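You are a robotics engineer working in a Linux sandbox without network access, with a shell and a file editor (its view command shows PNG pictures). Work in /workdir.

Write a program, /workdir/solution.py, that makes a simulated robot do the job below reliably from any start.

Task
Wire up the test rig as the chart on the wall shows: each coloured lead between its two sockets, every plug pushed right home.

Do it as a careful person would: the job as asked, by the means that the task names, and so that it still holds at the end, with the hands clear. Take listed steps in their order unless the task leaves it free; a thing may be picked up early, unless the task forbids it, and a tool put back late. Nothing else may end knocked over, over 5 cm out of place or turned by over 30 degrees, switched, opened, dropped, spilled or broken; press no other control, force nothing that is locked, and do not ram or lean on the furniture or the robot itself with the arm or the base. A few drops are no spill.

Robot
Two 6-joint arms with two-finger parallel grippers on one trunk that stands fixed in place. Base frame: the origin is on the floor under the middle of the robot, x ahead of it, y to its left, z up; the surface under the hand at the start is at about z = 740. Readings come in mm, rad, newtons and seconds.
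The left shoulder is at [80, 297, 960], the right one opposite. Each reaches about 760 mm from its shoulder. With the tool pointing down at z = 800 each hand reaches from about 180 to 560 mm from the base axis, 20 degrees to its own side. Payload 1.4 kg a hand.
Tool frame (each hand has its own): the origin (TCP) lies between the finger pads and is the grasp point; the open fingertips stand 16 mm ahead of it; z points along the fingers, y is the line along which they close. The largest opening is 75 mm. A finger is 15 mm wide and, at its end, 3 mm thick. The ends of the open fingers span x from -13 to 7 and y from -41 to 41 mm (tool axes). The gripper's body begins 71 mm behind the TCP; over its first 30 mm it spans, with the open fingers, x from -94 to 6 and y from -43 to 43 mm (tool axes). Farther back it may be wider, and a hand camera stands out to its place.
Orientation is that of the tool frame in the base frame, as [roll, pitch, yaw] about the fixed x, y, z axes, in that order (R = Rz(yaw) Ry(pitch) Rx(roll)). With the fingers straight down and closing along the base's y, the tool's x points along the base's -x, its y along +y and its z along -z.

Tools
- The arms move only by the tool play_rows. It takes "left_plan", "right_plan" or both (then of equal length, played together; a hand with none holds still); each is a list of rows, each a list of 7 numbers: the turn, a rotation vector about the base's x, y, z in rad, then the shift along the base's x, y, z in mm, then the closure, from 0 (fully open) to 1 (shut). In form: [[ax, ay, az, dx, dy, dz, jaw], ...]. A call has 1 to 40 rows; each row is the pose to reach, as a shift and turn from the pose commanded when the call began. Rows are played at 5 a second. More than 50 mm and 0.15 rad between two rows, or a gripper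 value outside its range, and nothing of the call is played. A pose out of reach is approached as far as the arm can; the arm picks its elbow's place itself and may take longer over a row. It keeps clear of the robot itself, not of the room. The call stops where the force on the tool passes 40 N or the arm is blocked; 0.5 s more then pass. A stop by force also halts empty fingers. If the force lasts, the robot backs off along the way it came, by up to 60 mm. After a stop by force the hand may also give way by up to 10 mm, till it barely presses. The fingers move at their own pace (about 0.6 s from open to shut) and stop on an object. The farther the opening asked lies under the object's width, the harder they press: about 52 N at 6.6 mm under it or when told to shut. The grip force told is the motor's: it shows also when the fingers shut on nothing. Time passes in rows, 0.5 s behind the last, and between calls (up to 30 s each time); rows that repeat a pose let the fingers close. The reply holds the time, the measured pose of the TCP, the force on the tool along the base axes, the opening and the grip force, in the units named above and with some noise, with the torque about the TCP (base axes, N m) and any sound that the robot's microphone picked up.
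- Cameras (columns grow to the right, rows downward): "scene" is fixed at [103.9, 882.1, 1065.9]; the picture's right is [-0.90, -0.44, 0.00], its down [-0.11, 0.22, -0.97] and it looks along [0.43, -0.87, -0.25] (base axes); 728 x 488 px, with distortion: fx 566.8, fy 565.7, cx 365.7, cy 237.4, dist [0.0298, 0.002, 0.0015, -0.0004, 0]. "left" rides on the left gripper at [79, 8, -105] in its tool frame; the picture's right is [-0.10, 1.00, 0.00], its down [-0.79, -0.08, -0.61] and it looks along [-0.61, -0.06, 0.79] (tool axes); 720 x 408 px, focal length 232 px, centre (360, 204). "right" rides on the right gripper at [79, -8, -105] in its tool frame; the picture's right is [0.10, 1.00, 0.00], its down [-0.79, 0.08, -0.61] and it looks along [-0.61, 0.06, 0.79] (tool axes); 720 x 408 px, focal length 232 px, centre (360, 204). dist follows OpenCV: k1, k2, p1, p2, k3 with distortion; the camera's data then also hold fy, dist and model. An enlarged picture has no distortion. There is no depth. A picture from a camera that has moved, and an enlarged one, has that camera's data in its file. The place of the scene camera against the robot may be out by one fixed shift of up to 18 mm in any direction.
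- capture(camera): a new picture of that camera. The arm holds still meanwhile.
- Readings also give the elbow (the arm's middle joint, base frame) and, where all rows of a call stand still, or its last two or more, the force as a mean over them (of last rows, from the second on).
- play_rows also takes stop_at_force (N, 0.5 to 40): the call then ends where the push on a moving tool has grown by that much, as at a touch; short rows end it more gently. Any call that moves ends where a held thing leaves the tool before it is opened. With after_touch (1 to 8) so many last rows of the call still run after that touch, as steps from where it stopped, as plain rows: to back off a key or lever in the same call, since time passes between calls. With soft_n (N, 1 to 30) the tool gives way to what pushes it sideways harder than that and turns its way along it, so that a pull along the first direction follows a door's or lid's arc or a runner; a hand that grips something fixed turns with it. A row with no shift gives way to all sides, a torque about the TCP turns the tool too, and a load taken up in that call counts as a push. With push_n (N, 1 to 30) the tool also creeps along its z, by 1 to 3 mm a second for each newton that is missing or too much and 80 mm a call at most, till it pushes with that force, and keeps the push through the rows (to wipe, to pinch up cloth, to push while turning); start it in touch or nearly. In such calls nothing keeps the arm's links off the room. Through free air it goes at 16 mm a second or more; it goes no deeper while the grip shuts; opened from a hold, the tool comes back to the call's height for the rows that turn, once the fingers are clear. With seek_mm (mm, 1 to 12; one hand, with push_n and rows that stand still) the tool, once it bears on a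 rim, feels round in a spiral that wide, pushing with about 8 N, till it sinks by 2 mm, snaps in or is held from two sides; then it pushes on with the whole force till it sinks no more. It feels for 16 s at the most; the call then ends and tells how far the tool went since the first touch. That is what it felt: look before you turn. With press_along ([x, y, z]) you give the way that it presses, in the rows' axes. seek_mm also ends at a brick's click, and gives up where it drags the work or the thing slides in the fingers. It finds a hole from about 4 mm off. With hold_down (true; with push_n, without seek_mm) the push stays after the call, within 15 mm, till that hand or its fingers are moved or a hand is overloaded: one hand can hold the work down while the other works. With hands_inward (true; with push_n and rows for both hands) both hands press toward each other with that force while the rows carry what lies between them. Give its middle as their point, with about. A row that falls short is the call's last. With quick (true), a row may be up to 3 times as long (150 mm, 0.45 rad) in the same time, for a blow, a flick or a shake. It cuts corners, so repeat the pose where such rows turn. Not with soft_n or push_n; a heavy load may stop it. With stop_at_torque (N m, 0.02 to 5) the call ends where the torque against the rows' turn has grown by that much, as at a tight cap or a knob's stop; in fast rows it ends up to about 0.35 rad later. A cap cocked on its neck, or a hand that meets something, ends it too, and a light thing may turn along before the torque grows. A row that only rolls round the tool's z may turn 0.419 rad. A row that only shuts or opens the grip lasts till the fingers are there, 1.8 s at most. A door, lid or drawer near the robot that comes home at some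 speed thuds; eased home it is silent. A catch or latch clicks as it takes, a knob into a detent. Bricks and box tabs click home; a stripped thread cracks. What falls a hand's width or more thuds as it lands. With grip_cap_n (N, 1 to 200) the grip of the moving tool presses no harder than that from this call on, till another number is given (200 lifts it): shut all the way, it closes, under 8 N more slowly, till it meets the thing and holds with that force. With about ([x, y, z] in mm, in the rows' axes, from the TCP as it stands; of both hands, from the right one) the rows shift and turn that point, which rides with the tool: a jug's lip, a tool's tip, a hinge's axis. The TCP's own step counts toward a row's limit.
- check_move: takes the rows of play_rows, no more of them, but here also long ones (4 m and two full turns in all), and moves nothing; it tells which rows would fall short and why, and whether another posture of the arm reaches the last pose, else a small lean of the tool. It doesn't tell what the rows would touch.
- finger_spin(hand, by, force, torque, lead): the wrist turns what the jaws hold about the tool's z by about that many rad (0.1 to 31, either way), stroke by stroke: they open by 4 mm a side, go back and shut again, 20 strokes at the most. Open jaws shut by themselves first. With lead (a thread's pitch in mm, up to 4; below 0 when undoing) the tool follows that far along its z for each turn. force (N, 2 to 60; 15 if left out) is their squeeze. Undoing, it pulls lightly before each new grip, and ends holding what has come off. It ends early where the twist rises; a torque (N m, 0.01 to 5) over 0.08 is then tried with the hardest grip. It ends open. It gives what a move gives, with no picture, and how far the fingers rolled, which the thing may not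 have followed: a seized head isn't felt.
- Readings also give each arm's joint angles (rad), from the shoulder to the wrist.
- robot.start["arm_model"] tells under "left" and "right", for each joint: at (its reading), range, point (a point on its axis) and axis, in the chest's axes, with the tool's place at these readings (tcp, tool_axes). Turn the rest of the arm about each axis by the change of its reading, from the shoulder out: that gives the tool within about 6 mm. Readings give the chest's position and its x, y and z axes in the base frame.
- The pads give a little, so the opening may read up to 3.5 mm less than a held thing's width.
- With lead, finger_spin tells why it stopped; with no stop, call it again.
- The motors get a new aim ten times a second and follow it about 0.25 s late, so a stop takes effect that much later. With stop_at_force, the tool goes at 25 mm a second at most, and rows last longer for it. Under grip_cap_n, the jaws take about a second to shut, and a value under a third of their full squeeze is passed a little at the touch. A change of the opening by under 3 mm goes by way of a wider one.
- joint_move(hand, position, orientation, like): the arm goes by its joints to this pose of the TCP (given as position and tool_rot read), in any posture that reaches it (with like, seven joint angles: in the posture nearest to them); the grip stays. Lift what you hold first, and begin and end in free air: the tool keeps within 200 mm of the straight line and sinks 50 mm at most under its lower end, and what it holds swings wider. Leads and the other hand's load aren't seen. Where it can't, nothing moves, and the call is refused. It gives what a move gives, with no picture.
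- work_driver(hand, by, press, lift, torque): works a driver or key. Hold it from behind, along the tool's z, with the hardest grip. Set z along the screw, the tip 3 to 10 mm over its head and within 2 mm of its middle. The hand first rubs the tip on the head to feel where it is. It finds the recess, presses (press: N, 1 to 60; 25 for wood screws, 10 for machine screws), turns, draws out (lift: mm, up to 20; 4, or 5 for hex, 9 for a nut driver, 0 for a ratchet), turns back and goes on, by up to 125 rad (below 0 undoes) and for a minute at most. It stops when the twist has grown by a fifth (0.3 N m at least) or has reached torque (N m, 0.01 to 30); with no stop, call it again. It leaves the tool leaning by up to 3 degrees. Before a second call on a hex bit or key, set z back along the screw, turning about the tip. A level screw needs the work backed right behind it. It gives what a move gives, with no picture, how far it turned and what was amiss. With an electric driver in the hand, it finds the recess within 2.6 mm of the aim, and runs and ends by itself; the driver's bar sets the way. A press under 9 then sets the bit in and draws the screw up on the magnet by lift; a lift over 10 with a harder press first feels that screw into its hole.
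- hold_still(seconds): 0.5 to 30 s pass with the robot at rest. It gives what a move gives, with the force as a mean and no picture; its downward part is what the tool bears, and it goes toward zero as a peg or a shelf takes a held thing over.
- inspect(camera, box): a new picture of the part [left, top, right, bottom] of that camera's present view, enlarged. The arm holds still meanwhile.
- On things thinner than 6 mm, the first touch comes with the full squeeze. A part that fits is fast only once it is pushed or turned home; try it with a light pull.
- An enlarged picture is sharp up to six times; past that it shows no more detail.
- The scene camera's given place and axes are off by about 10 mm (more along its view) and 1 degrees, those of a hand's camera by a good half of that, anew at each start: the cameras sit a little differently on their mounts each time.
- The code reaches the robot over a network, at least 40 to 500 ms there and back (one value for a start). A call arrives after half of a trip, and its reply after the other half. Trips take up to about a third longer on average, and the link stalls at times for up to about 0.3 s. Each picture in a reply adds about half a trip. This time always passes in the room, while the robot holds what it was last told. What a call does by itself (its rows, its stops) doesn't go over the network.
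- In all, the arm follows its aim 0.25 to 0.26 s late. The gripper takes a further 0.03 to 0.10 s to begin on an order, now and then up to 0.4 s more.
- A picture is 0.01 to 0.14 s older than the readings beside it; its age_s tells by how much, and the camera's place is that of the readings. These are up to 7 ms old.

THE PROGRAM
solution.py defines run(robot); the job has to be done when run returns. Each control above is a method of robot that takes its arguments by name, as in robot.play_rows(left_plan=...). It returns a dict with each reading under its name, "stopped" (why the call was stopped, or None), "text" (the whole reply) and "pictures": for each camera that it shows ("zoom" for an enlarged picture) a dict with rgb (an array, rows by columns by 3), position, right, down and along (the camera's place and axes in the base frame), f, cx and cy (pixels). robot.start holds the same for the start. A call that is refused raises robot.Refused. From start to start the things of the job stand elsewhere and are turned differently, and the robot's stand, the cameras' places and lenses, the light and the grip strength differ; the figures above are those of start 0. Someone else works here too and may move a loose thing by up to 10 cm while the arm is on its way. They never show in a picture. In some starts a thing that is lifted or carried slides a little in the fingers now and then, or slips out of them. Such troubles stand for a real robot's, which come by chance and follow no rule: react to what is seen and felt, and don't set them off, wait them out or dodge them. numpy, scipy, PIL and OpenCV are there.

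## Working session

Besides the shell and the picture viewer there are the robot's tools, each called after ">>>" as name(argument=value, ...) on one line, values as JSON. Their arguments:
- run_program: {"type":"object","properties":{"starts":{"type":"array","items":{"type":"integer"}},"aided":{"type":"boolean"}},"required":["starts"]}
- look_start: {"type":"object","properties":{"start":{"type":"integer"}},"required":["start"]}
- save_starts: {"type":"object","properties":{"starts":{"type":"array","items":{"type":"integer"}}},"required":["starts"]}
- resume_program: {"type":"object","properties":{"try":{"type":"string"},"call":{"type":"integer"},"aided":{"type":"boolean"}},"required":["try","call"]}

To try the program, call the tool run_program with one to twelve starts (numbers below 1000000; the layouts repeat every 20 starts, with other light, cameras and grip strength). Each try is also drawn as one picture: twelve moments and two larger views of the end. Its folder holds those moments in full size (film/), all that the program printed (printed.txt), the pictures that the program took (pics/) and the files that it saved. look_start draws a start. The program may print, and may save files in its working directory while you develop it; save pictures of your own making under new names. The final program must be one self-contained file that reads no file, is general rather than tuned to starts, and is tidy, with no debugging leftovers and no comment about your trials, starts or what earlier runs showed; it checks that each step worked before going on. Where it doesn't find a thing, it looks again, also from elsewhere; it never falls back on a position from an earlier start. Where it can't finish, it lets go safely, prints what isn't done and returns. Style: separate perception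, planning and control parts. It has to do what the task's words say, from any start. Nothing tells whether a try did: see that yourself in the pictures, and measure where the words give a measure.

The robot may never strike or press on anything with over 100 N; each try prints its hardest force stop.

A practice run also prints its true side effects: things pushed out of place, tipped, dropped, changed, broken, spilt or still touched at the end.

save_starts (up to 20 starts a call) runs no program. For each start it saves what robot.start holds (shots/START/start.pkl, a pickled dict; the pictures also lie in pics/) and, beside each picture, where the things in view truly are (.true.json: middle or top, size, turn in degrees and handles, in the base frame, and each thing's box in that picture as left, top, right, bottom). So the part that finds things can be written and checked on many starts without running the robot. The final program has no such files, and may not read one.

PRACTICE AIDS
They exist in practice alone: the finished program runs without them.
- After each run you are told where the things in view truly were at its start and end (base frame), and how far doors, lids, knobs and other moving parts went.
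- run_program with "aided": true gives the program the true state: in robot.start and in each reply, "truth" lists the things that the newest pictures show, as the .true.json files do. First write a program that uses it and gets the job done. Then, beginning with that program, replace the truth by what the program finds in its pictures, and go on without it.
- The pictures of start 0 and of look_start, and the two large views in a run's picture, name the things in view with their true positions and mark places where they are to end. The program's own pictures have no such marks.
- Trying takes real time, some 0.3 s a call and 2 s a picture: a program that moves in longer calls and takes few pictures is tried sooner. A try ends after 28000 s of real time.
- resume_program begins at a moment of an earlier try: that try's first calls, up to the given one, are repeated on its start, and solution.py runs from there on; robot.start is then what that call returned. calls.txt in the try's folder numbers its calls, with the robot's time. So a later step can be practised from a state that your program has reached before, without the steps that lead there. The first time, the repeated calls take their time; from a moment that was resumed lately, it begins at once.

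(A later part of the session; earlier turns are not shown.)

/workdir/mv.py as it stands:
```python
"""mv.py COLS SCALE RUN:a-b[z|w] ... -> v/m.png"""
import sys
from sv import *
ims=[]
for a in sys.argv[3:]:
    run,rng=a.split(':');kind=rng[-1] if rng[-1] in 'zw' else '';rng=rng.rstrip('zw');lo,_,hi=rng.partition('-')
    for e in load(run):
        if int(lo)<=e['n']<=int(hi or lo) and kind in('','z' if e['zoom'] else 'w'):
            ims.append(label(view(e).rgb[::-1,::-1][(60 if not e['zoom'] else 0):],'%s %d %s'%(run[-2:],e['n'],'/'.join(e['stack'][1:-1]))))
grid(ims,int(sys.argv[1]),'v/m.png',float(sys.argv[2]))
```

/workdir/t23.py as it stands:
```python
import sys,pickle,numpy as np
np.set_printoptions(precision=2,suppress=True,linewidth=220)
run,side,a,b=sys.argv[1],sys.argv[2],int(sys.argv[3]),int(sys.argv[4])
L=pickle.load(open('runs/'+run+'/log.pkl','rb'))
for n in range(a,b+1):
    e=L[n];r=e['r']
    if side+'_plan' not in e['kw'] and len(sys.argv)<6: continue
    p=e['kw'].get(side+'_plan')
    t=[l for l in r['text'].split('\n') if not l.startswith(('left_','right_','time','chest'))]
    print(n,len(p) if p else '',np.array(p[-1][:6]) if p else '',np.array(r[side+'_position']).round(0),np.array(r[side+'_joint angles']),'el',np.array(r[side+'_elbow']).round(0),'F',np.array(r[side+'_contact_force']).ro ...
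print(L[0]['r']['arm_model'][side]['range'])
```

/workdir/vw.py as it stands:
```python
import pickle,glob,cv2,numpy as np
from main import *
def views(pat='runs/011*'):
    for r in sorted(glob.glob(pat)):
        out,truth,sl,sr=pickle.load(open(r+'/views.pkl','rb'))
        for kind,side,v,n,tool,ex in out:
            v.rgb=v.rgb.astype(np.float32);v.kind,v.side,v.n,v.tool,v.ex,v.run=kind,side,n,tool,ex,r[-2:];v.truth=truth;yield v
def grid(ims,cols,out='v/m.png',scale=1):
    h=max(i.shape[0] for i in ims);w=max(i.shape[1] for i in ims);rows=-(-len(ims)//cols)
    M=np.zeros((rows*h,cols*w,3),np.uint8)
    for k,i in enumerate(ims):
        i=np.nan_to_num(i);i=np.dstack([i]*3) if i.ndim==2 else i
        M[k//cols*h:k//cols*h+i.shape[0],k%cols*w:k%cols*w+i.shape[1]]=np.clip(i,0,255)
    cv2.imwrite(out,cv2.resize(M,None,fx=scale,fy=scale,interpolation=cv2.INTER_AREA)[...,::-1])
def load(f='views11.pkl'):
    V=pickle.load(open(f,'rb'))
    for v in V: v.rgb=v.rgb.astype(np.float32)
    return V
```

```bash
cd /workdir && cat src/d_plugs.py src/e_held.py
```

```text
# ----------------------------------------------------------------------------------------------
# Perception: leads and plugs
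# ----------------------------------------------------------------------------------------------

# A plug's frame lies in the middle of its body; x points along its pin.
BODY = np.array([14.0, 6.0, 6.0])                # half sizes
ROUNDING, PIN_LENGTH = 1.2, 13.0

# Each material against the bench, lit and shaded: log of red to green, of blue to green, of brightness.
MATERIALS = {
    "green": [(-0.95, -0.30, -0.35), (-0.70, -0.20, -0.80)],
    "red": [(0.88, 0.20, -0.35), (0.68, 0.30, -0.85)],
    "white": [(-0.09, 0.13, 0.55), (-0.06, 0.12, -0.25)],
    "black": [(-0.12, 0.25, -0.60), (-0.15, 0.32, -1.30)],
    "orange": [(0.38, -0.42, 0.00), (0.42, -0.10, -0.60)],
    "yellow": [(0.00, -0.95, 0.05), (0.06, -0.45, -0.55)],
    "blue": [(-0.55, 0.72, -0.15), (-0.40, 0.60, -0.75)],
    "bench": [(0.00, -0.02, 0.25), (0.00, 0.07, -0.65)],
}
COLOURS = list(MATERIALS)[:-1]
BENCH = Sheet(np.array([-8.0, 360.0, BODY[2]]), -X, -Y, (310, 1000))


@dataclass(eq=False)
class Plug:
    colour: str
    frame: np.ndarray
    score: float = 1.0

    @property
    def place(self):
        return self.frame[:3, 3]

    @property
    def yaw(self):
        return np.arctan2(self.frame[1, 0], self.frame[0, 0])

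    def distance(self, place):
        """How far a place lies from the plug, seen from above."""
        return np.linalg.norm((self.place - place)[:2])


def level_frame(position, yaw):
    return pose(turn(Z * yaw), position)


def in_socket(socket, gap=0.0, roll=0.0):
    """The frame of a plug on a socket's axis, that far from home."""
    return pose(turn(X * roll), SOCKETS[socket] - X * (BODY[0] + gap))


def centred(held):
    """A plug's frame in the tool's, once the pads have squared it and brought it to their middle."""
    along = unit(held[:3, 0] * [1, 0, 1])
    across = Y * np.sign(held[1, 1])
    return pose(np.c_[along, across, np.cross(along, across)], held[:3, 3] * [1, 0, 1])


def tint(rgb, reference):
    ratio = np.log(rgb + 8) - np.log(reference + 8)
    return np.stack([ratio[..., 0] - ratio[..., 1], ratio[..., 2] - ratio[..., 1], ratio.mean(-1)], -1)


def bench_colour(view):
    patch = view.flatten(Sheet(np.array([-10.0, 320.0, 0.0]), -4 * X, -4 * Y, (60, 240))).reshape(-1, 3)
    patch = patch[np.isfinite(patch).all(1)]
    if len(patch) < 20:
        raise Trouble("the picture does not show the bench")
    return np.median(patch, axis=0)


def likeness(view, bench=None):
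    """For each lead's colour, a picture of how much each pixel looks like it (0 to 1)."""
    weights = np.float32([1, 1, 0.35])
    seen = tint(cv2.GaussianBlur(view.rgb, (0, 0), 0.7), bench_colour(view) if bench is None else bench) * weights
    distances = []
    for lit, shaded in np.float32(list(MATERIALS.values())) * weights:
        offset, span = seen - lit, shaded - lit
        distances.append(((offset - np.clip(offset @ span / (span @ span), 0, 1)[..., None] * span) ** 2).sum(-1))
    nearness = 1 / (np.float32(distances) + 4e-4)
    return dict(zip(COLOURS, nearness / nearness.sum(0)))


def plug_template():
    """Points in a lying plug's frame, their way out of the plug, and how its colour counts there."""
    groups = [(np.linspace(-12, 12, 7), (-4.5, -1.5, 1.5, 4.5), (0, 0), 0.8),
              ((-17, -19.5, -22), (-1.5, 1.5), (0, 0), 0.12),
              ((-25, -28, -31), (0,), (0, 0), 0.08),
              ((17, 20, 23), (-4, 0, 4), (1, 0), -0.3)]
    for side in (-1, 1):
        groups += [(np.linspace(-12, 12, 5), (9 * side,), (0, side), -0.1),
                   ((-20, -24, -28), (7.5 * side,), (-1, 0.3 * side), -0.07)]
    rows = [(x, y, 0, *out, 0, weight / len(xs) / len(ys)) for xs, ys, out, weight in groups for x in xs for y in ys]
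    return np.split(np.array(rows, float), [3, 6], axis=1)


def plug_parts(frame):
    """The body and the sleeve of a plug, as convex parts."""
    corners = np.array(list(itertools.product((-1, 1), repeat=3)))
    return [apply(frame, corners * BODY), apply(frame, corners * (8, 4, 4) - X * (BODY[0] + 6))]


def shows_bench(view, points):
    """Which of these points on the bench the picture shows from steeply enough."""
    steep = np.linalg.norm(points - view.eye, axis=-1) < 2.7 * view.eye[2]
    return steep & np.isfinite(view.sample(view.project(points))[..., 0])


def on_bench(flat, points, unknown):
    """Look up points in a picture that lies on the bench."""
    cells = BENCH.cell(points)[..., ::-1].astype(np.float32)
    values = cv2.remap(flat, cells, None, cv2.INTER_LINEAR, borderValue=np.nan)
    return np.where(np.isnan(values), unknown, values)


def cable_cue(flat, frame):
    """How much more clearly a cable runs on behind a plug than before it (-1 to 1)."""
    fan = np.array([[(x, y * x / 4, 0) for y in np.linspace(-1, 1, 15)] for x in (32, 36, 40, 44)])
    behind, before = (on_bench(flat, apply(frame, fan * way), 0.0).max(1).mean() for way in (-1, 1))
    return behind - before


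def lying_plugs(view, colour, like):
    """The plugs of this colour that lie on the bench, the clearest first."""
    template, outward, weights = plug_template()
    yaws = np.radians(np.arange(-180, 180, 7.5))
    points = BENCH.point(*np.indices(BENCH.shape))
    pixels, shown = view.project(points), shows_bench(view, points)
    plugs = []
    while len(plugs) < 3:
        flat = np.where(shown, view.sample(pixels, like), np.float32(np.nan))
        solid = cv2.blur(np.nan_to_num(flat), (8, 8))[::2, ::2]
        places = points[::2, ::2][solid > max(0.55, np.sort(solid, None)[-3000])]
        if not len(places):
            break
        smear = (places - view.eye) * [1, 1, 0] * BODY[2] / view.eye[2]
        scores = np.empty((len(places), len(yaws)))
        for k, yaw in enumerate(yaws):
            rotation = turn(Z * yaw).T
            aside = np.sign(smear @ (outward @ rotation).T)[..., None] * smear[:, None]
            scores[:, k] = on_bench(flat, places[:, None] + template @ rotation + aside, 0.4) @ weights[:, 0]
        i, k = np.unravel_index(scores.argmax(), scores.shape)
        if scores[i, k] < 0.5:
            break
        near = np.linalg.norm(places - places[i], axis=1) < 15
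        reverse = scores * np.outer(near, np.cos(yaws - yaws[k]) < -0.8)
        both = [Plug(colour, level_frame(places[i], yaws[k]), scores[i, k])
                for i, k in ((i, k), np.unravel_index(reverse.argmax(), scores.shape))]
        plugs.append(max(both, key=lambda plug: plug.score + 0.2 * cable_cue(flat, plug.frame)))
        like = np.where(cover(view, plug_parts(plugs[-1].frame), view.lens[0, 0] / 200), np.float32(0), like)
    return plugs


def outline(view, frame, spacing=1.5):
    """Points on the outline of a plug's body (plug frame), each with its outward normal."""
    eye, inner = apply(inverse(frame), view.eye), BODY - ROUNDING
    points, normals = [], []
    for along in range(3):
        for signs in itertools.product((-1, 1), repeat=2):
            corner = np.insert(signs, along, 0)
            if np.sum((eye * corner > inner)[corner != 0]) != 1:
                continue
            steps = np.linspace(-1, 1, round(2 * inner[along] / spacing)) * (inner[along] - 0.5)
            edge = corner * inner + steps[:, None] * np.eye(3)[along]
            normal = unit(np.cross(edge - eye, np.eye(3)[along]))
            normal *= np.sign(normal @ corner)[:, None]
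            points.append(edge + ROUNDING * normal)
            normals.append(normal)
    points, normals = np.concatenate(points), np.concatenate(normals)
    rays = unit(points - eye)
    sleeve = np.outer(np.linspace(-BODY[0] - 30, -BODY[0], 16), X) - eye
    distance = np.linalg.norm(np.cross(rays[:, None], sleeve), axis=2)
    free = (distance > np.linspace(1.5, 5.5, 16)).all(1) | (points[:, 0] > -BODY[0] + 6)
    return points[free], normals[free]


def fit_plug(views, frame, freedoms, reaches=(5.0, 2.5, 1.5), step=0.25):
    """Fit a plug's frame to its outline in (view, likeness) pairs.

    freedoms: how far it may be off, as shifts and turns along its own axes.
    Returns the frame and the share of the outline that was found.
    """
    freedoms, expected, change, share = np.array(freedoms, float), frame, np.zeros(6), 0.0

    def moved(change):
        return expected @ nudged(np.eye(4), change * freedoms)

    for reach in reaches:
        offsets = np.arange(-reach - 1, reach + 1 + step, step)
        found, total = [], 0
        for view, like in views:
            points, normals = outline(view, frame)
            lines = apply(frame, points[:, None] + offsets[:, None] * normals[:, None])
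            drops = -ndimage.gaussian_filter1d(view.sample(view.project(lines), like), 0.6 / step, axis=1, order=1)
            total += np.isfinite(drops).all(1).sum()
            for point, normal, drop in zip(points, normals, drops):
                place, height = peak(np.nan_to_num(drop) * (1 - 0.4 * (offsets / offsets[-1]) ** 2))
                if height > 0.1 * step and np.isfinite(drop).all():
                    found.append((point, frame[:3, :3] @ normal,
                                  apply(frame, point + normal * (offsets[0] + place[0] * step))))
        if len(found) < 6:
            return frame, 0.0
        points, normals, seen = map(np.array, zip(*found))

        def gaps(change):
            return ((apply(moved(change), points) - seen) * normals).sum(1)

        change = least_squares(lambda c: np.r_[robust(gaps(c) / (0.2 * reach)), c], change, method="lm").x
        frame, share = moved(change), np.sum(np.abs(gaps(change)) < 0.8) / total
    return frame, share


def plug_contrast(view, like, frame):
    """How much more the picture has of a plug's colour inside the body's outline than outside."""
    points, normals = outline(view, frame, 3.0)
    inner, outer = (view.sample(view.project(apply(frame, points + way * normals)), like) for way in (-2, 2))
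    return np.nan_to_num(inner - outer, nan=0.3).mean()


def slid_to_fit(view, like, frame, axis, lifts=(0.0,)):
    """A plug's frame, shifted along one of its own axes to where the picture shows it best.

    lifts: by how much it may seem to lie higher, which is allowed for but not taken over.
    """
    def worth(shift, lift):
        seeming = frame @ pose(position=axis * shift + Z * lift)
        return plug_contrast(view, like, seeming) - 0.004 * abs(shift) - 0.008 * abs(lift)

    shift, _ = max(itertools.product(np.arange(-12, 12.1, 0.5), lifts), key=lambda pair: worth(*pair))
    return frame @ pose(position=axis * shift)


def pin_first(views, frame):
    """A plug's frame, turned round if the (view, likeness) pairs show its sleeve at the front."""
    ends = apply(frame, np.multiply.outer([[-1], [1]] * np.linspace(22, 32, 6), X))
    rear, front = sum(np.nan_to_num(view.sample(view.project(ends), like), nan=0.5).mean(1) for view, like in views)
    return frame @ pose(turn(Z * np.pi * (front > rear + 0.3)))


def plug_in_space(views, flat):
    """A plug's frame from two (view, likeness) pairs, since its cable may hold it off the bench.

    flat: where the first view shows it if it lies flat. Also returns the share of its outline found.
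    """
    flat, _ = fit_plug(views[:1], flat, (5, 5, 1e-3, 1e-3, 1e-3, 0.2))
    flat = slid_to_fit(*views[0], flat, X)
    flat, _ = fit_plug(views[:1], flat, (5, 5, 1e-3, 1e-3, 1e-3, 0.2), reaches=(2.5, 1.5))
    ray = flat[:3, 3] - views[0][0].eye
    ray /= ray[2]
    guesses = [(shifted(flat, ray * lift) @ pose(turn(Y * dip)), 0.002 * abs(lift) + max(0.1 * dip, -0.4 * dip))
               for lift in np.arange(-3, 48, 1.5) for dip in np.radians(np.arange(-40, 41, 8))
               if lift > BODY[0] * abs(np.sin(dip)) - 3.5]
    frame, _ = max(guesses, key=lambda guess: sum(plug_contrast(*pair, guess[0]) for pair in views) - guess[1])
    frame, share = fit_plug(views, frame, (3, 3, 2, 0.1, 0.05, 0.15), reaches=(3.0, 2.0, 1.5))
    along, place = pin_first(views, frame)[:3, 0], frame[:3, 3]
    if place[2] < BODY[2] + 2 and abs(along[2]) < 0.15:
        along = unit(along * [1, 1, 0])
    afloat = place[2] - BODY[2] - BODY[0] * abs(along[2])
    across = unit(np.cross(Z, along))
    return pose(np.c_[along, across, np.cross(along, across)], place - ray * afloat * (afloat < 2)), share


class Bench:
    """What lies on the bench, as far as the pictures have shown it."""

    def __init__(self):
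        self.litter = np.full(BENCH.shape, np.nan, np.float32)
        self.lying = {colour: [] for colour in COLOURS}
        self.doubts = {colour: [] for colour in COLOURS}       # places where a plug was seen in error

    def note(self, view, wanted):
        """Take in a picture. wanted: for each colour, how many of its plugs lie about."""
        likes, points = likeness(view), BENCH.point(*np.indices(BENCH.shape))
        seen = view.sample(view.project(points), sum(likes.values()))
        self.litter = np.where(shows_bench(view, points), seen > 0.6, self.litter).astype(np.float32)

        def whole(plug):
            return shows_bench(view, apply(plug.frame, np.outer((-24, 0, 18), X))).all()

        for colour, count in wanted.items():
            found, known = lying_plugs(view, colour, likes[colour]), self.lying[colour]
            ranked = sorted([plug for plug in found if whole(plug)] + [plug for plug in known if not whole(plug)],
                            key=lambda plug: -self.belief(plug) - 0.1 * (plug in found))
            kept = []
            for plug in ranked + [plug for plug in found if not whole(plug)]:
                if self.belief(plug) > 0.4 and all(plug.distance(other.place) > 20 for other in kept):
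                    kept.append(plug)
            self.lying[colour] = kept[:count]

    def belief(self, plug):
        return plug.score - 0.22 * sum(plug.distance(place) < 25 for place in self.doubts[plug.colour])

    def forget(self, plug):
        self.lying[plug.colour] = [other for other in self.lying[plug.colour] if plug.distance(other.place) > 15]

    def doubt(self, plug):
        self.forget(plug)
        self.doubts[plug.colour].append(plug.place)

    def clutter(self, frames, xs=range(-30, 29, 3), ys=range(-18, 19, 3)):
        """For each plug's frame, how much lies on this part of the bench around it."""
        area = np.array([(x, y, 0, 1) for x in xs for y in ys], float)
        return on_bench(self.litter, (frames @ area.T).transpose(0, 2, 1)[..., :3], 0.15).mean(1)


# ----------------------------------------------------------------------------------------------
# Perception: a plug in the hand or in its socket
# ----------------------------------------------------------------------------------------------

def colour_steps(view, inner, outer, own):
    """How clearly the plug's own colour ends between each inner point and its outer one (0 to 1)."""
    inside, outside = (tint(view.sample(view.project(points)), own) for points in (inner, outer))
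    step = np.linalg.norm(inside - outside, axis=-1)
    foreign = [np.linalg.norm(side * np.float32([1, 1, 0.25]), axis=-1) for side in (inside, outside)]
    return np.nan_to_num(np.tanh(step / 0.2) * (0.6 + 0.4 * np.tanh((foreign[1] - foreign[0]) / 0.1)), nan=0.2)


def rear_ridge(view, frame, shifts):
    """How clearly a plug's lit top ends at its shaded back, for each shift of the plug (0 to 1)."""
    top, back = (np.array([(x, y, z) for y in np.linspace(-4, 4, 9)]) + shifts[:, None]
                 for x, z in ((0.5 - BODY[0], BODY[2] - 0.3), (-BODY[0], BODY[2] - 1.7)))
    step = tint(*(view.sample(view.project(apply(frame, line))) for line in (top, back)))[..., 2]
    return np.nan_to_num(np.tanh(np.maximum(step, 0) / 0.15), nan=0.2).mean(1)


def own_colour(view, frame, profile):
    """A plug's colour, from lines across it at these (x, z) of its frame."""
    points = [[(x, y, z) for x, z in profile for y in np.linspace(-4, 4, 9)]]
    return np.nanmedian(view.sample(view.project(apply(frame, points)))[0], axis=0)


def held_plug(view, frame):
    """Find how high and how steeply a plug sits between the fingers, from its front and rear edges."""
    lifts = np.arange(-10, 10.1, 0.2)
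    own = own_colour(view, frame, ((-14, 4), (-14, -2), (-8, 6)))

    def edge(x, z, ys):
        points = np.array([[(x, y, z + lift) for y in ys] for lift in lifts])
        return colour_steps(view, *(apply(frame, points + Z * way * np.sign(z)) for way in (-0.5, 0.5)), own)

    front = np.sort(edge(BODY[0] - 1, BODY[2], np.linspace(-4, 4, 12)), axis=1)[:, :9].mean(1)
    corners = [edge(1 - BODY[0], -BODY[2], side * np.linspace(3, 4.6, 4)).mean(1) for side in (-1, 1)]
    rear = (0.4 * np.max(corners, axis=0) + 0.25 * np.min(corners, axis=0)
            + 0.35 * rear_ridge(view, frame, np.outer(lifts, Z)))
    front, rear = (ndimage.gaussian_filter1d(profile, 1.5) for profile in (front, rear))
    unlikely = 0.04 * (np.abs(lifts[:, None]) + np.abs(lifts) + np.abs(lifts[:, None] - lifts))
    i, k = np.unravel_index((front[:, None] + rear - unlikely).argmax(), unlikely.shape)
    pitch = np.arctan2(lifts[i] - lifts[k], 2 * BODY[0] - 2)
    return frame @ pose(turn(-Y * pitch), Z * (lifts[i] + lifts[k]) / 2)


def colour_share(view, like, frame):
    """How much of a plug's top has its colour."""
    top = [[(x, y, BODY[2]) for x in np.linspace(-10, 10, 9) for y in np.linspace(-3, 3, 5)]]
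    return np.nan_to_num(view.sample(view.project(apply(frame, top)), like), nan=0.5).mean()


def seated_plug(view, socket):
    """How far a socket's plug is from home, its roll, and how clearly its outline shows (0 to 1)."""
    gaps, rolls = np.arange(-1.0, 13.0, 0.25), np.radians(np.arange(-45, 45, 5))
    own = own_colour(view, in_socket(socket), ((-12, 5), (-8, 5), (-4, 5), (0, 5)))
    shifts, scores = -np.outer(gaps, X), []
    for roll in rolls:
        frame = in_socket(socket, 0.0, roll)
        points, normals = outline(view, frame, 0.7)
        inner, outer = (apply(frame, points + way * normals + shifts[:, None]) for way in (-0.6, 0.6))
        steps, front = colour_steps(view, inner, outer, own), normals[:, 0] > 0.3
        scores.append((steps[:, front].mean(1) + steps[:, ~front].mean(1) + rear_ridge(view, frame, shifts)) / 3)
    scores = ndimage.gaussian_filter1d(scores, 1.5, axis=1)
    k, i = np.unravel_index(scores.argmax(), scores.shape)
    return gaps[i], rolls[k], scores[k, i]
```

```bash
cd /workdir && grep RIG runs/024_start74/trace.txt; sed -n '/^295 /,/^331 /p' runs/024_start74/trace.txt | cut -c1-150; python3 t23.py 024_start74 left 295 303 | cut -c1-170; python3 t23.py 024_start117 right 505 510 | cut -c1-170
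```

```text
28 50s RIG [536.2 232.2 738.   -0.2] [521.3 236.6 737.8  -0. ]
295 532s PICK left white (-68 -53 6.0) yaw 66 pitch 0 share 0.80 held [-0.9  1.7 -0. ] w 11.1 aside 2.0 hand -4.9 end -1.5
299 540s  INSERT 15 roll -29 seen dz 0.0 pitch 1
301 546s  push 8 [-3.5  0.4  0.6] -> [-0.2  1.  -2.6] w 11.1 
304 553s  push 8 [-4.   0.8  2.3] -> [ 0.1  0.8 -2.4] w 11.1 
307 560s  push 8 [-3.8 -0.7 -1.4] -> [-0.2 -1.1 -5.3] w 11.1 
310 567s  push 8 [-3.8  1.8 -1.6] -> [-0.   1.4 -5.8] w 11.1 
313 574s  push 8 [-5.1 -2.4  1. ] -> [ 0.2 -3.  -3. ] w 10.7 
316 581s  push 8 [-3.6  2.1  3. ] -> [6.5 3.  1.4] w 10.7 
317 584s  push 18 [6.5 3.  1.4] -> [7.2 3.2 0.9] w 10.7 
318 588s  push 24 [7.2 3.2 0.9] -> [7.3 2.9 1.1] w 10.7 
319 592s  push 30 [7.3 2.9 1.1] -> [7.7 2.6 1.1] w 10.7 
324 605s TROUBLE something holds the left hand back
331 619s  LAID (-120 -53 6.0) yaw 0 pitch 0
295 3 [-0.01 -0.03 -0.    8.19 -5.01 16.19] [467. 159. 759.] [0.5  0.86 0.   1.56 0.74 2.25 1.57] el [ 253.  195. 1133.] F [ 0.  0. -0.] 11.1 left joints allow a turn abo
296 20 [  -0.42   -0.3    -1.16   -1.51 -305.14   21.4 ] [ 475. -146.  801.] [ 0.82  0.93  0.    1.46 -0.12  1.77  0.82] el [ 217.  131. 1119.] F [ 0. -0.  1.] 11.1 left 
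297 11 [-0.01 -0.01  0.01 20.36  0.51  6.48] [ 487. -147.  800.] [ 0.81  0.96  0.    1.41 -0.11  1.76  0.81] el [ 223.  130. 1112.] F [-4.  4.  0.] 11.1 left joints allow
300 11 [-0.02  0.02 -0.    7.78 -1.51  5.28] [ 495. -149.  806.] [ 0.79  0.97  0.    1.37 -0.08  1.73  0.83] el [ 227.  131. 1110.] F [-4.  3.  1.] 11.1 left joints allow
301 11 [ 0.   -0.    0.    9.61  0.3   0.09] [ 499. -148.  804.] [ 0.78  0.99  0.    1.32 -0.03  1.72  0.81] el [ 230.  130. 1105.] F [-4.  4.  0.] 11.1 left joints allow
302 2 [-0.03 -0.03  0.02 -7.31 -6.41 27.9 ] [ 496. -148.  801.] [ 0.79  0.99  0.    1.33 -0.04  1.73  0.81] el [ 229.  129. 1106.] F [ 4. -3. -1.] 11.1 left joints allow 
303 11 [  0.03   0.03  -0.02  -2.72   7.01 -26.56] [ 494. -148.  808.] [ 0.79  0.96  0.    1.38 -0.08  1.73  0.82] el [ 226.  132. 1112.] F [-4.  3.  0.] 11.1 left joints
[[-2.58309, 3.01942], [-1.53589, 2.05949], [0.0, 0.0], [0.03491, 3.05433], [-1.53589, 1.53589], [0.03491, 3.10669], [-2.05949, 2.05949]]
505 3 [ 0.02 -0.01 -0.    3.52  7.21 13.13] [263. 102. 768.] [ 1.06  0.6   0.    2.14 -0.35  1.45 -0.07] el [ 142. -151. 1177.] F [-0. -0.  1.] 10.5 right joints allow a 
506 20 [  0.15   0.18  -1.23 167.6   22.44  18.14] [430. 134. 805.] [0.93 0.88 0.   1.39 0.24 1.99 0.91] el [ 194. -121. 1128.] F [0. 0. 1.] 10.5 right joints allow a tur
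507 11 [-0.    0.02  0.03  9.67  5.4   5.51] [440. 134. 804.] [0.91 0.91 0.   1.35 0.25 1.98 0.9 ] el [ 200. -120. 1122.] F [-3. -5.  0.] 10.5 right joints allow a turn a
510 11 [-0.01 -0.01 -0.    7.04 -3.49 -0.04] [446. 130. 803.] [0.9  0.92 0.   1.34 0.26 1.98 0.88] el [ 202. -120. 1121.] F [-4. -5.  1.] 10.5 right joints allow a turn a
[[-2.58309, 3.01942], [-1.53589, 2.05949], [0.0, 0.0], [0.03491, 3.05433], [-1.53589, 1.53589], [0.03491, 3.10669], [-2.05949, 2.05949]]
```

```bash
cd /workdir && for s in 70 73 84; do echo == $s; n=$(grep -n "does not find" runs/024_start$s/trace.txt | head -1 | cut -d: -f1); sed -n "$((n-22)),$((n+12))p" runs/024_start$s/trace.txt | grep -v settle | cut -c1-150; done
```

```text
== 70
335 634s STRADDLE 16.0 ok aside 0.5 hand 0.2 end -0.4 sunk [-0.8  1.3  0.6]
336 635s PICK right yellow (-122 -336 6.0) yaw -78 pitch -0 share 0.98 held [-0.7  1.4  0.1] w 10.8 aside 0.5 hand 0.2 end -0.4
340 643s  INSERT 10 roll -1 seen dz -0.0 pitch 0
342 650s  push 8 [-3.1 -0.6 -0.2] -> [7.2 0.1 0.2] w 10.8 
343 653s  push 18 [7.2 0.1 0.2] -> [13.4  0.2  0. ] w 10.8 SNAP
361 685s PICK right yellow (-96 -324 6.0) yaw -77 pitch 0 share 0.80 held [ 1.6 -1.3  0. ] w 11.2 aside -0.5 hand 2.2 end 2.0
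365 693s  INSERT 7 roll -1 seen dz -0.4 pitch 5
367 700s  push 8 [-4.9  0.   0.7] -> [-1.  -0.9 -1.7] w 11.0 
370 707s  push 8 [-3.5  0.3  1.4] -> [-0.5  0.3  0.4] w 11.0 
375 720s  push 8 [-3.8  0.6 -2.1] -> [-0.2  0.7 -4.5] w 11.0 
378 727s  push 8 [-3.5  1.6  0.2] -> [-0.2  1.5 -1.2] w 11.0 
382 737s  push 8 [-4.1 -2.   0.2] -> [-0.2 -2.1 -2.8] w 11.0 
387 750s  push 8 [-3.   0.4  4.2] -> [-0.1  0.   3.4] w 11.0 
390 757s  push 8 [-4.2  0.2 -4.1] -> [ 0.2 -0.2 -5.2] w 11.0 
393 764s  push 8 [-4.2  1.5  2.7] -> [-0.1  0.5 -0.1] w 11.0 
398 777s  push 8 [-3.8 -1.7  2.5] -> [-0.1 -2.2  0.8] w 11.0 
401 784s  push 8 [-5.  -0.   5.5] -> [ 0.2 -0.8  5.3] w 11.0 
401 784s TROUBLE the yellow plug does not find DRIVER M1
408 798s  LAID (-140 -324 6.0) yaw 0 pitch 0
424 824s BLOCKED yellow (-133 -327 6.0) yaw -39 pitch -0 share 0.75 w 15.5 aside 0.0 hand -0.4 end 0.1
434 843s DRAWN yellow (-133 -327 6.0) yaw -39 pitch -0
434 843s LIFT yellow
441 858s PICK right yellow (-14 -164 42.0) yaw 0 pitch 0 share 0.75 held [ 0.   1.4 -0.1] w 10.8 aside 0.0 hand -2.0 end -1.4
442 861s SOUND ['heard: pop']
442 861s  push -12 [13.2 -0.2  0.9] -> [-1.9 -1.  -2.2] w 10.8 
443 862s  way (-200 -52 6.0) yaw 25 pitch 0 [array([-100.,  -52.,  540.]), array([-100.,  -52.,  450.]), array([-270., -108.,  230.])]
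449 884s  INSERT 10 roll -0 seen dz -0.9 pitch 0
451 890s  push 8 [-4.7  0.5 -0.3] -> [ 8.4 -0.5  0.1] w 10.6 
452 894s  push 18 [ 8.4 -0.5  0.1] -> [14.2 -0.9 -0.2] w 10.6 SNAP
== 73
494 971s  push 30 [ 8.5 -0.7  0.5] -> [ 9.  -0.5  0.6] w 10.9 
500 987s  push 8 [-8.  -1.5  1.4] -> [ 4.5 -1.6  1.6] w 10.9 
501 990s  push 18 [ 4.5 -1.6  1.6] -> [ 5.4 -1.2  1.1] w 10.9 
502 994s  push 24 [ 5.4 -1.2  1.1] -> [ 5.9 -0.9  1. ] w 10.9 
503 998s  push 30 [ 5.9 -0.9  1. ] -> [ 5.9 -0.5  0.4] w 10.9 
509 1014s  push 8 [-8.8  3.3 -2.9] -> [-3.6  5.1 -5.3] w 10.9 
512 1021s  push 8 [-5.2  2.3  0.5] -> [-1.7  0.5 -4. ] w 10.9 
515 1029s  push 8 [-3.2 -1.9 -1.3] -> [ 5.3 -0.5  0.6] w 10.9 
516 1032s  push 18 [ 5.3 -0.5  0.6] -> [ 8.  -0.2  0.2] w 10.9 
517 1036s  push 24 [ 8.  -0.2  0.2] -> [ 8.7 -0.3  0. ] w 10.9 
518 1040s  push 30 [ 8.7 -0.3  0. ] -> [ 8.6 -0.  -0.1] w 10.9 
524 1056s  push 8 [-7.2 -2.   6.5] -> [-1.5 -3.6  2.6] w 10.9 
527 1063s  push 8 [-4.8  1.5 -2.8] -> [-1.4  2.5 -4.7] w 10.9 
530 1070s  push 8 [-3.9  0.7  3.1] -> [-0.5  1.8  3.3] w 10.9 
533 1077s  push 8 [-4.3 -3.6  1.6] -> [ 4.2 -2.1  2.6] w 10.9 
534 1081s  push 18 [ 4.2 -2.1  2.6] -> [ 7.3 -1.9  2.1] w 10.9 
535 1084s  push 24 [ 7.3 -1.9  2.1] -> [ 7.4 -1.4  2. ] w 10.9 
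536 1089s  push 30 [ 7.4 -1.4  2. ] -> [ 7.3 -1.1  1.5] w 10.9 
539 1096s  push 8 [-3.4 -2.6  5.2] -> [ 2.3 -1.6  2.3] w 10.9 
539 1096s TROUBLE the yellow plug does not find DRIVER M1
546 1110s  LAID (-100 -418 6.0) yaw 0 pitch 0
558 1129s PICK right yellow (-98 -417 8.7) yaw -44 pitch -11 share 0.99 held [ 1.2 -1.9 -0.3] w 10.9 aside 0.5 hand -1.8 end -2.3
562 1137s  INSERT 7 roll 29 seen dz -1.1 pitch 0
565 1146s  push 8 [-4.4  0.  -0.4] -> [ 6.9 -0.2 -0.5] w 10.9 
566 1150s  push 18 [ 6.9 -0.2 -0.5] -> [12.6 -0.1 -0.7] w 10.9 SNAP
572 1159s PLAN 0.2 blue {'blu': [-490, -518]}
584 1179s PICK right blue (-101 -487 6.0) yaw -24 pitch -0 share 0.97 held [-0.4  0.2 -0.2] w 10.9 aside -0.5 hand 0.3 end -0.6
588 1185s  INSERT 14 roll -0 seen dz -1.7 pitch -0
591 1195s  push 8 [-3.7 -0.1 -0.1] -> [8.6 0.4 0.1] w 10.9 
592 1198s  push 18 [8.6 0.4 0.1] -> [14.1  0.5 -0.1] w 10.9 SNAP
== 84
307 542s  push 8 [-3.4  0.1  0.1] -> [ 8.3 -0.5 -0.1] w 10.7 
308 545s  push 18 [ 8.3 -0.5 -0.1] -> [14.5 -0.5  0.1] w 10.7 SNAP
324 568s PICK right blue (-92 -408 6.0) yaw -9 pitch 0 share 0.84 held [-0.   1.2  0.4] w 10.9 aside -1.0 hand 0.9 end 0.8
328 575s  INSERT 9 roll 10 seen dz 1.8 pitch 0
330 580s  push 8 [-3.9  0.5  0.1] -> [ 2.3  0.3 -0.1] w 10.9 
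336 595s  push 8 [-6.6 -2.6  2.3] -> [ 0.9 -0.2  0.2] w 10.9 
342 610s  push 8 [-2.7  0.5 -0.2] -> [ 0.1  0.1 -0. ] w 10.9 
345 617s  push 8 [-1.4  1.5 -0. ] -> [0.3 0.5 0.3] w 10.9 
351 632s  push 8 [-7.8 -2.  -3.3] -> [-6.7 -1.1 -4.7] w 10.9 
356 646s  push 8 [-3.6 -0.3  4.5] -> [-2.6  2.1  1.7] w 10.7 
362 660s  push 8 [-2.5  2.  -2.1] -> [-1.8  2.9 -3.4] w 10.7 
368 675s  push 8 [-5.3  1.2  0.5] -> [-0.5  3.1 -1. ] w 10.7 
374 690s  push 8 [-3.5 -2.1  4.5] -> [-0.1 -1.9  1.3] w 10.7 
380 705s  push 8 [-4.4 -1.3  5. ] -> [-0.6 -0.9  2.3] w 10.7 
380 705s TROUBLE the blue plug does not find DRIVER OUT
387 718s  LAID (-80 -378 6.0) yaw 0 pitch 0
399 734s PICK right blue (-49 -385 10.8) yaw -36 pitch -20 share 0.94 held [-0.2  1.8  0.1] w 10.9 aside 0.0 hand 0.8 end -0.9
403 741s  INSERT 9 roll 9 seen dz 0.6 pitch 1
406 750s  push 8 [-3.3 -0.7  0.3] -> [ 6.   0.1 -0.5] w 10.7 
407 753s  push 18 [ 6.   0.1 -0.5] -> [11.8  0.1 -0.5] w 10.7 SNAP
413 762s PLAN 12.5 {'yellow': -435}white green yellow {'gre': [300, 254], 'whi': [16, -24], 'yel': [-320, -218]}
425 780s PICK right yellow (-44 -319 6.0) yaw -41 pitch -0 share 0.95 held [ 1.1 -0.4  0.4] w 10.9 aside -0.5 hand 1.1 end 1.6
431 790s  LAID (-100 -456 6.0) yaw -25 pitch 0
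446 818s PICK left yellow (-44 -219 17.4) yaw 118 pitch -36 share 0.84 held [-3.8 -1.2 -0.7] w 10.9 aside 1.0 hand 0.9 end -2.9
452 831s  LAID (-180 -284 6.0) yaw 25 pitch 0
471 865s BLOCKED yellow (-166 -307 6.6) yaw 1 pitch -2 share 0.97 w 15.3 aside -0.5 hand -0.0 end -0.1
```

```bash
cd /workdir && sed -n '/^4[5-9][0-9] /p' runs/024_start73/trace.txt | grep -v settle | cut -c1-150 | head -20; python3 mv.py 3 1 024_start70:364-365 024_start84:327-328; cat sv.py | head -30
```

```text
457 886s PICK right yellow (-156 -410 6.0) yaw 0 pitch -0 share 0.97 held [-0.2  0.6 -0.4] w 10.9 aside -0.5 hand -1.4 end -1.9
461 893s  INSERT 10 roll -0 seen dz -1.0 pitch -0
463 900s  push 8 [-3.9  0.5 -0.5] -> [ 8.2 -0.2 -0.1] w 10.9 
464 903s  push 18 [ 8.2 -0.2 -0.1] -> [14.   0.2 -0.3] w 10.9 SNAP
482 936s PICK right yellow (-138 -418 6.0) yaw -79 pitch -0 share 1.00 held [-3.2  2.6 -0.4] w 10.9 aside 0.0 hand 1.8 end 1.7
486 944s  INSERT 7 roll 29 seen dz 0.5 pitch 2
491 959s  push 8 [-3.8  0.   0.6] -> [ 6.6 -0.9  1.4] w 10.9 
492 962s  push 18 [ 6.6 -0.9  1.4] -> [ 7.8 -1.1  1.2] w 10.9 
493 966s  push 24 [ 7.8 -1.1  1.2] -> [ 8.5 -0.7  0.5] w 10.9 
494 971s  push 30 [ 8.5 -0.7  0.5] -> [ 9.  -0.5  0.6] w 10.9 
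"""sv.py RUN COLS SCALE calls... -> v/m.png ; load(run) -> entries with rebuilt Views"""
import sys,glob,os,pickle,cv2,numpy as np
from main import *
from vw import grid
np.set_printoptions(precision=1,suppress=True,linewidth=200)
def load(run):
    run=run if run.startswith('runs') else 'runs/'+run
    E=pickle.load(open(run+'/views.pkl','rb'))
    files=sorted(glob.glob(run+'/pics/*.png'),key=lambda f:int(os.path.basename(f).split('_')[0]))
    for e,f in zip(E,files[len(files)-len(E):]): e['file']=f;e['run']=run[5:]
    return E
def view(e):
    v=View.__new__(View);v.rgb=cv2.imread(e['file'])[...,::-1].astype(np.float32);d=e['view']
    v.camera,v.lens=d['camera'],d['lens'];v.hidden=np.unpackbits(d['hidden'])[:v.rgb[...,0].size].reshape(v.rgb.shape[:2])>0
    return v
def label(im,t):
    im=np.ascontiguousarray(im);cv2.putText(im,t,(4,14),0,.5,(0,0,0),3);cv2.putText(im,t,(4,14),0,.5,(255,255,0),1);return im
if __name__=='__main__':
    E=load(sys.argv[1]);want=[]
    for a in sys.argv[4:]:
        lo,_,hi=a.partition('-');want+=[e for e in E if int(lo)<=e['n']<=int(hi or lo)]
    grid([label(view(e).rgb[::-1,::-1][(60 if not e['zoom'] else 0):],'%d %s'%(e['n'],'/'.join(e['stack'][1:-1]))) for e in want],int(sys.argv[2]),'v/m.png',float(sys.argv[3]))
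```

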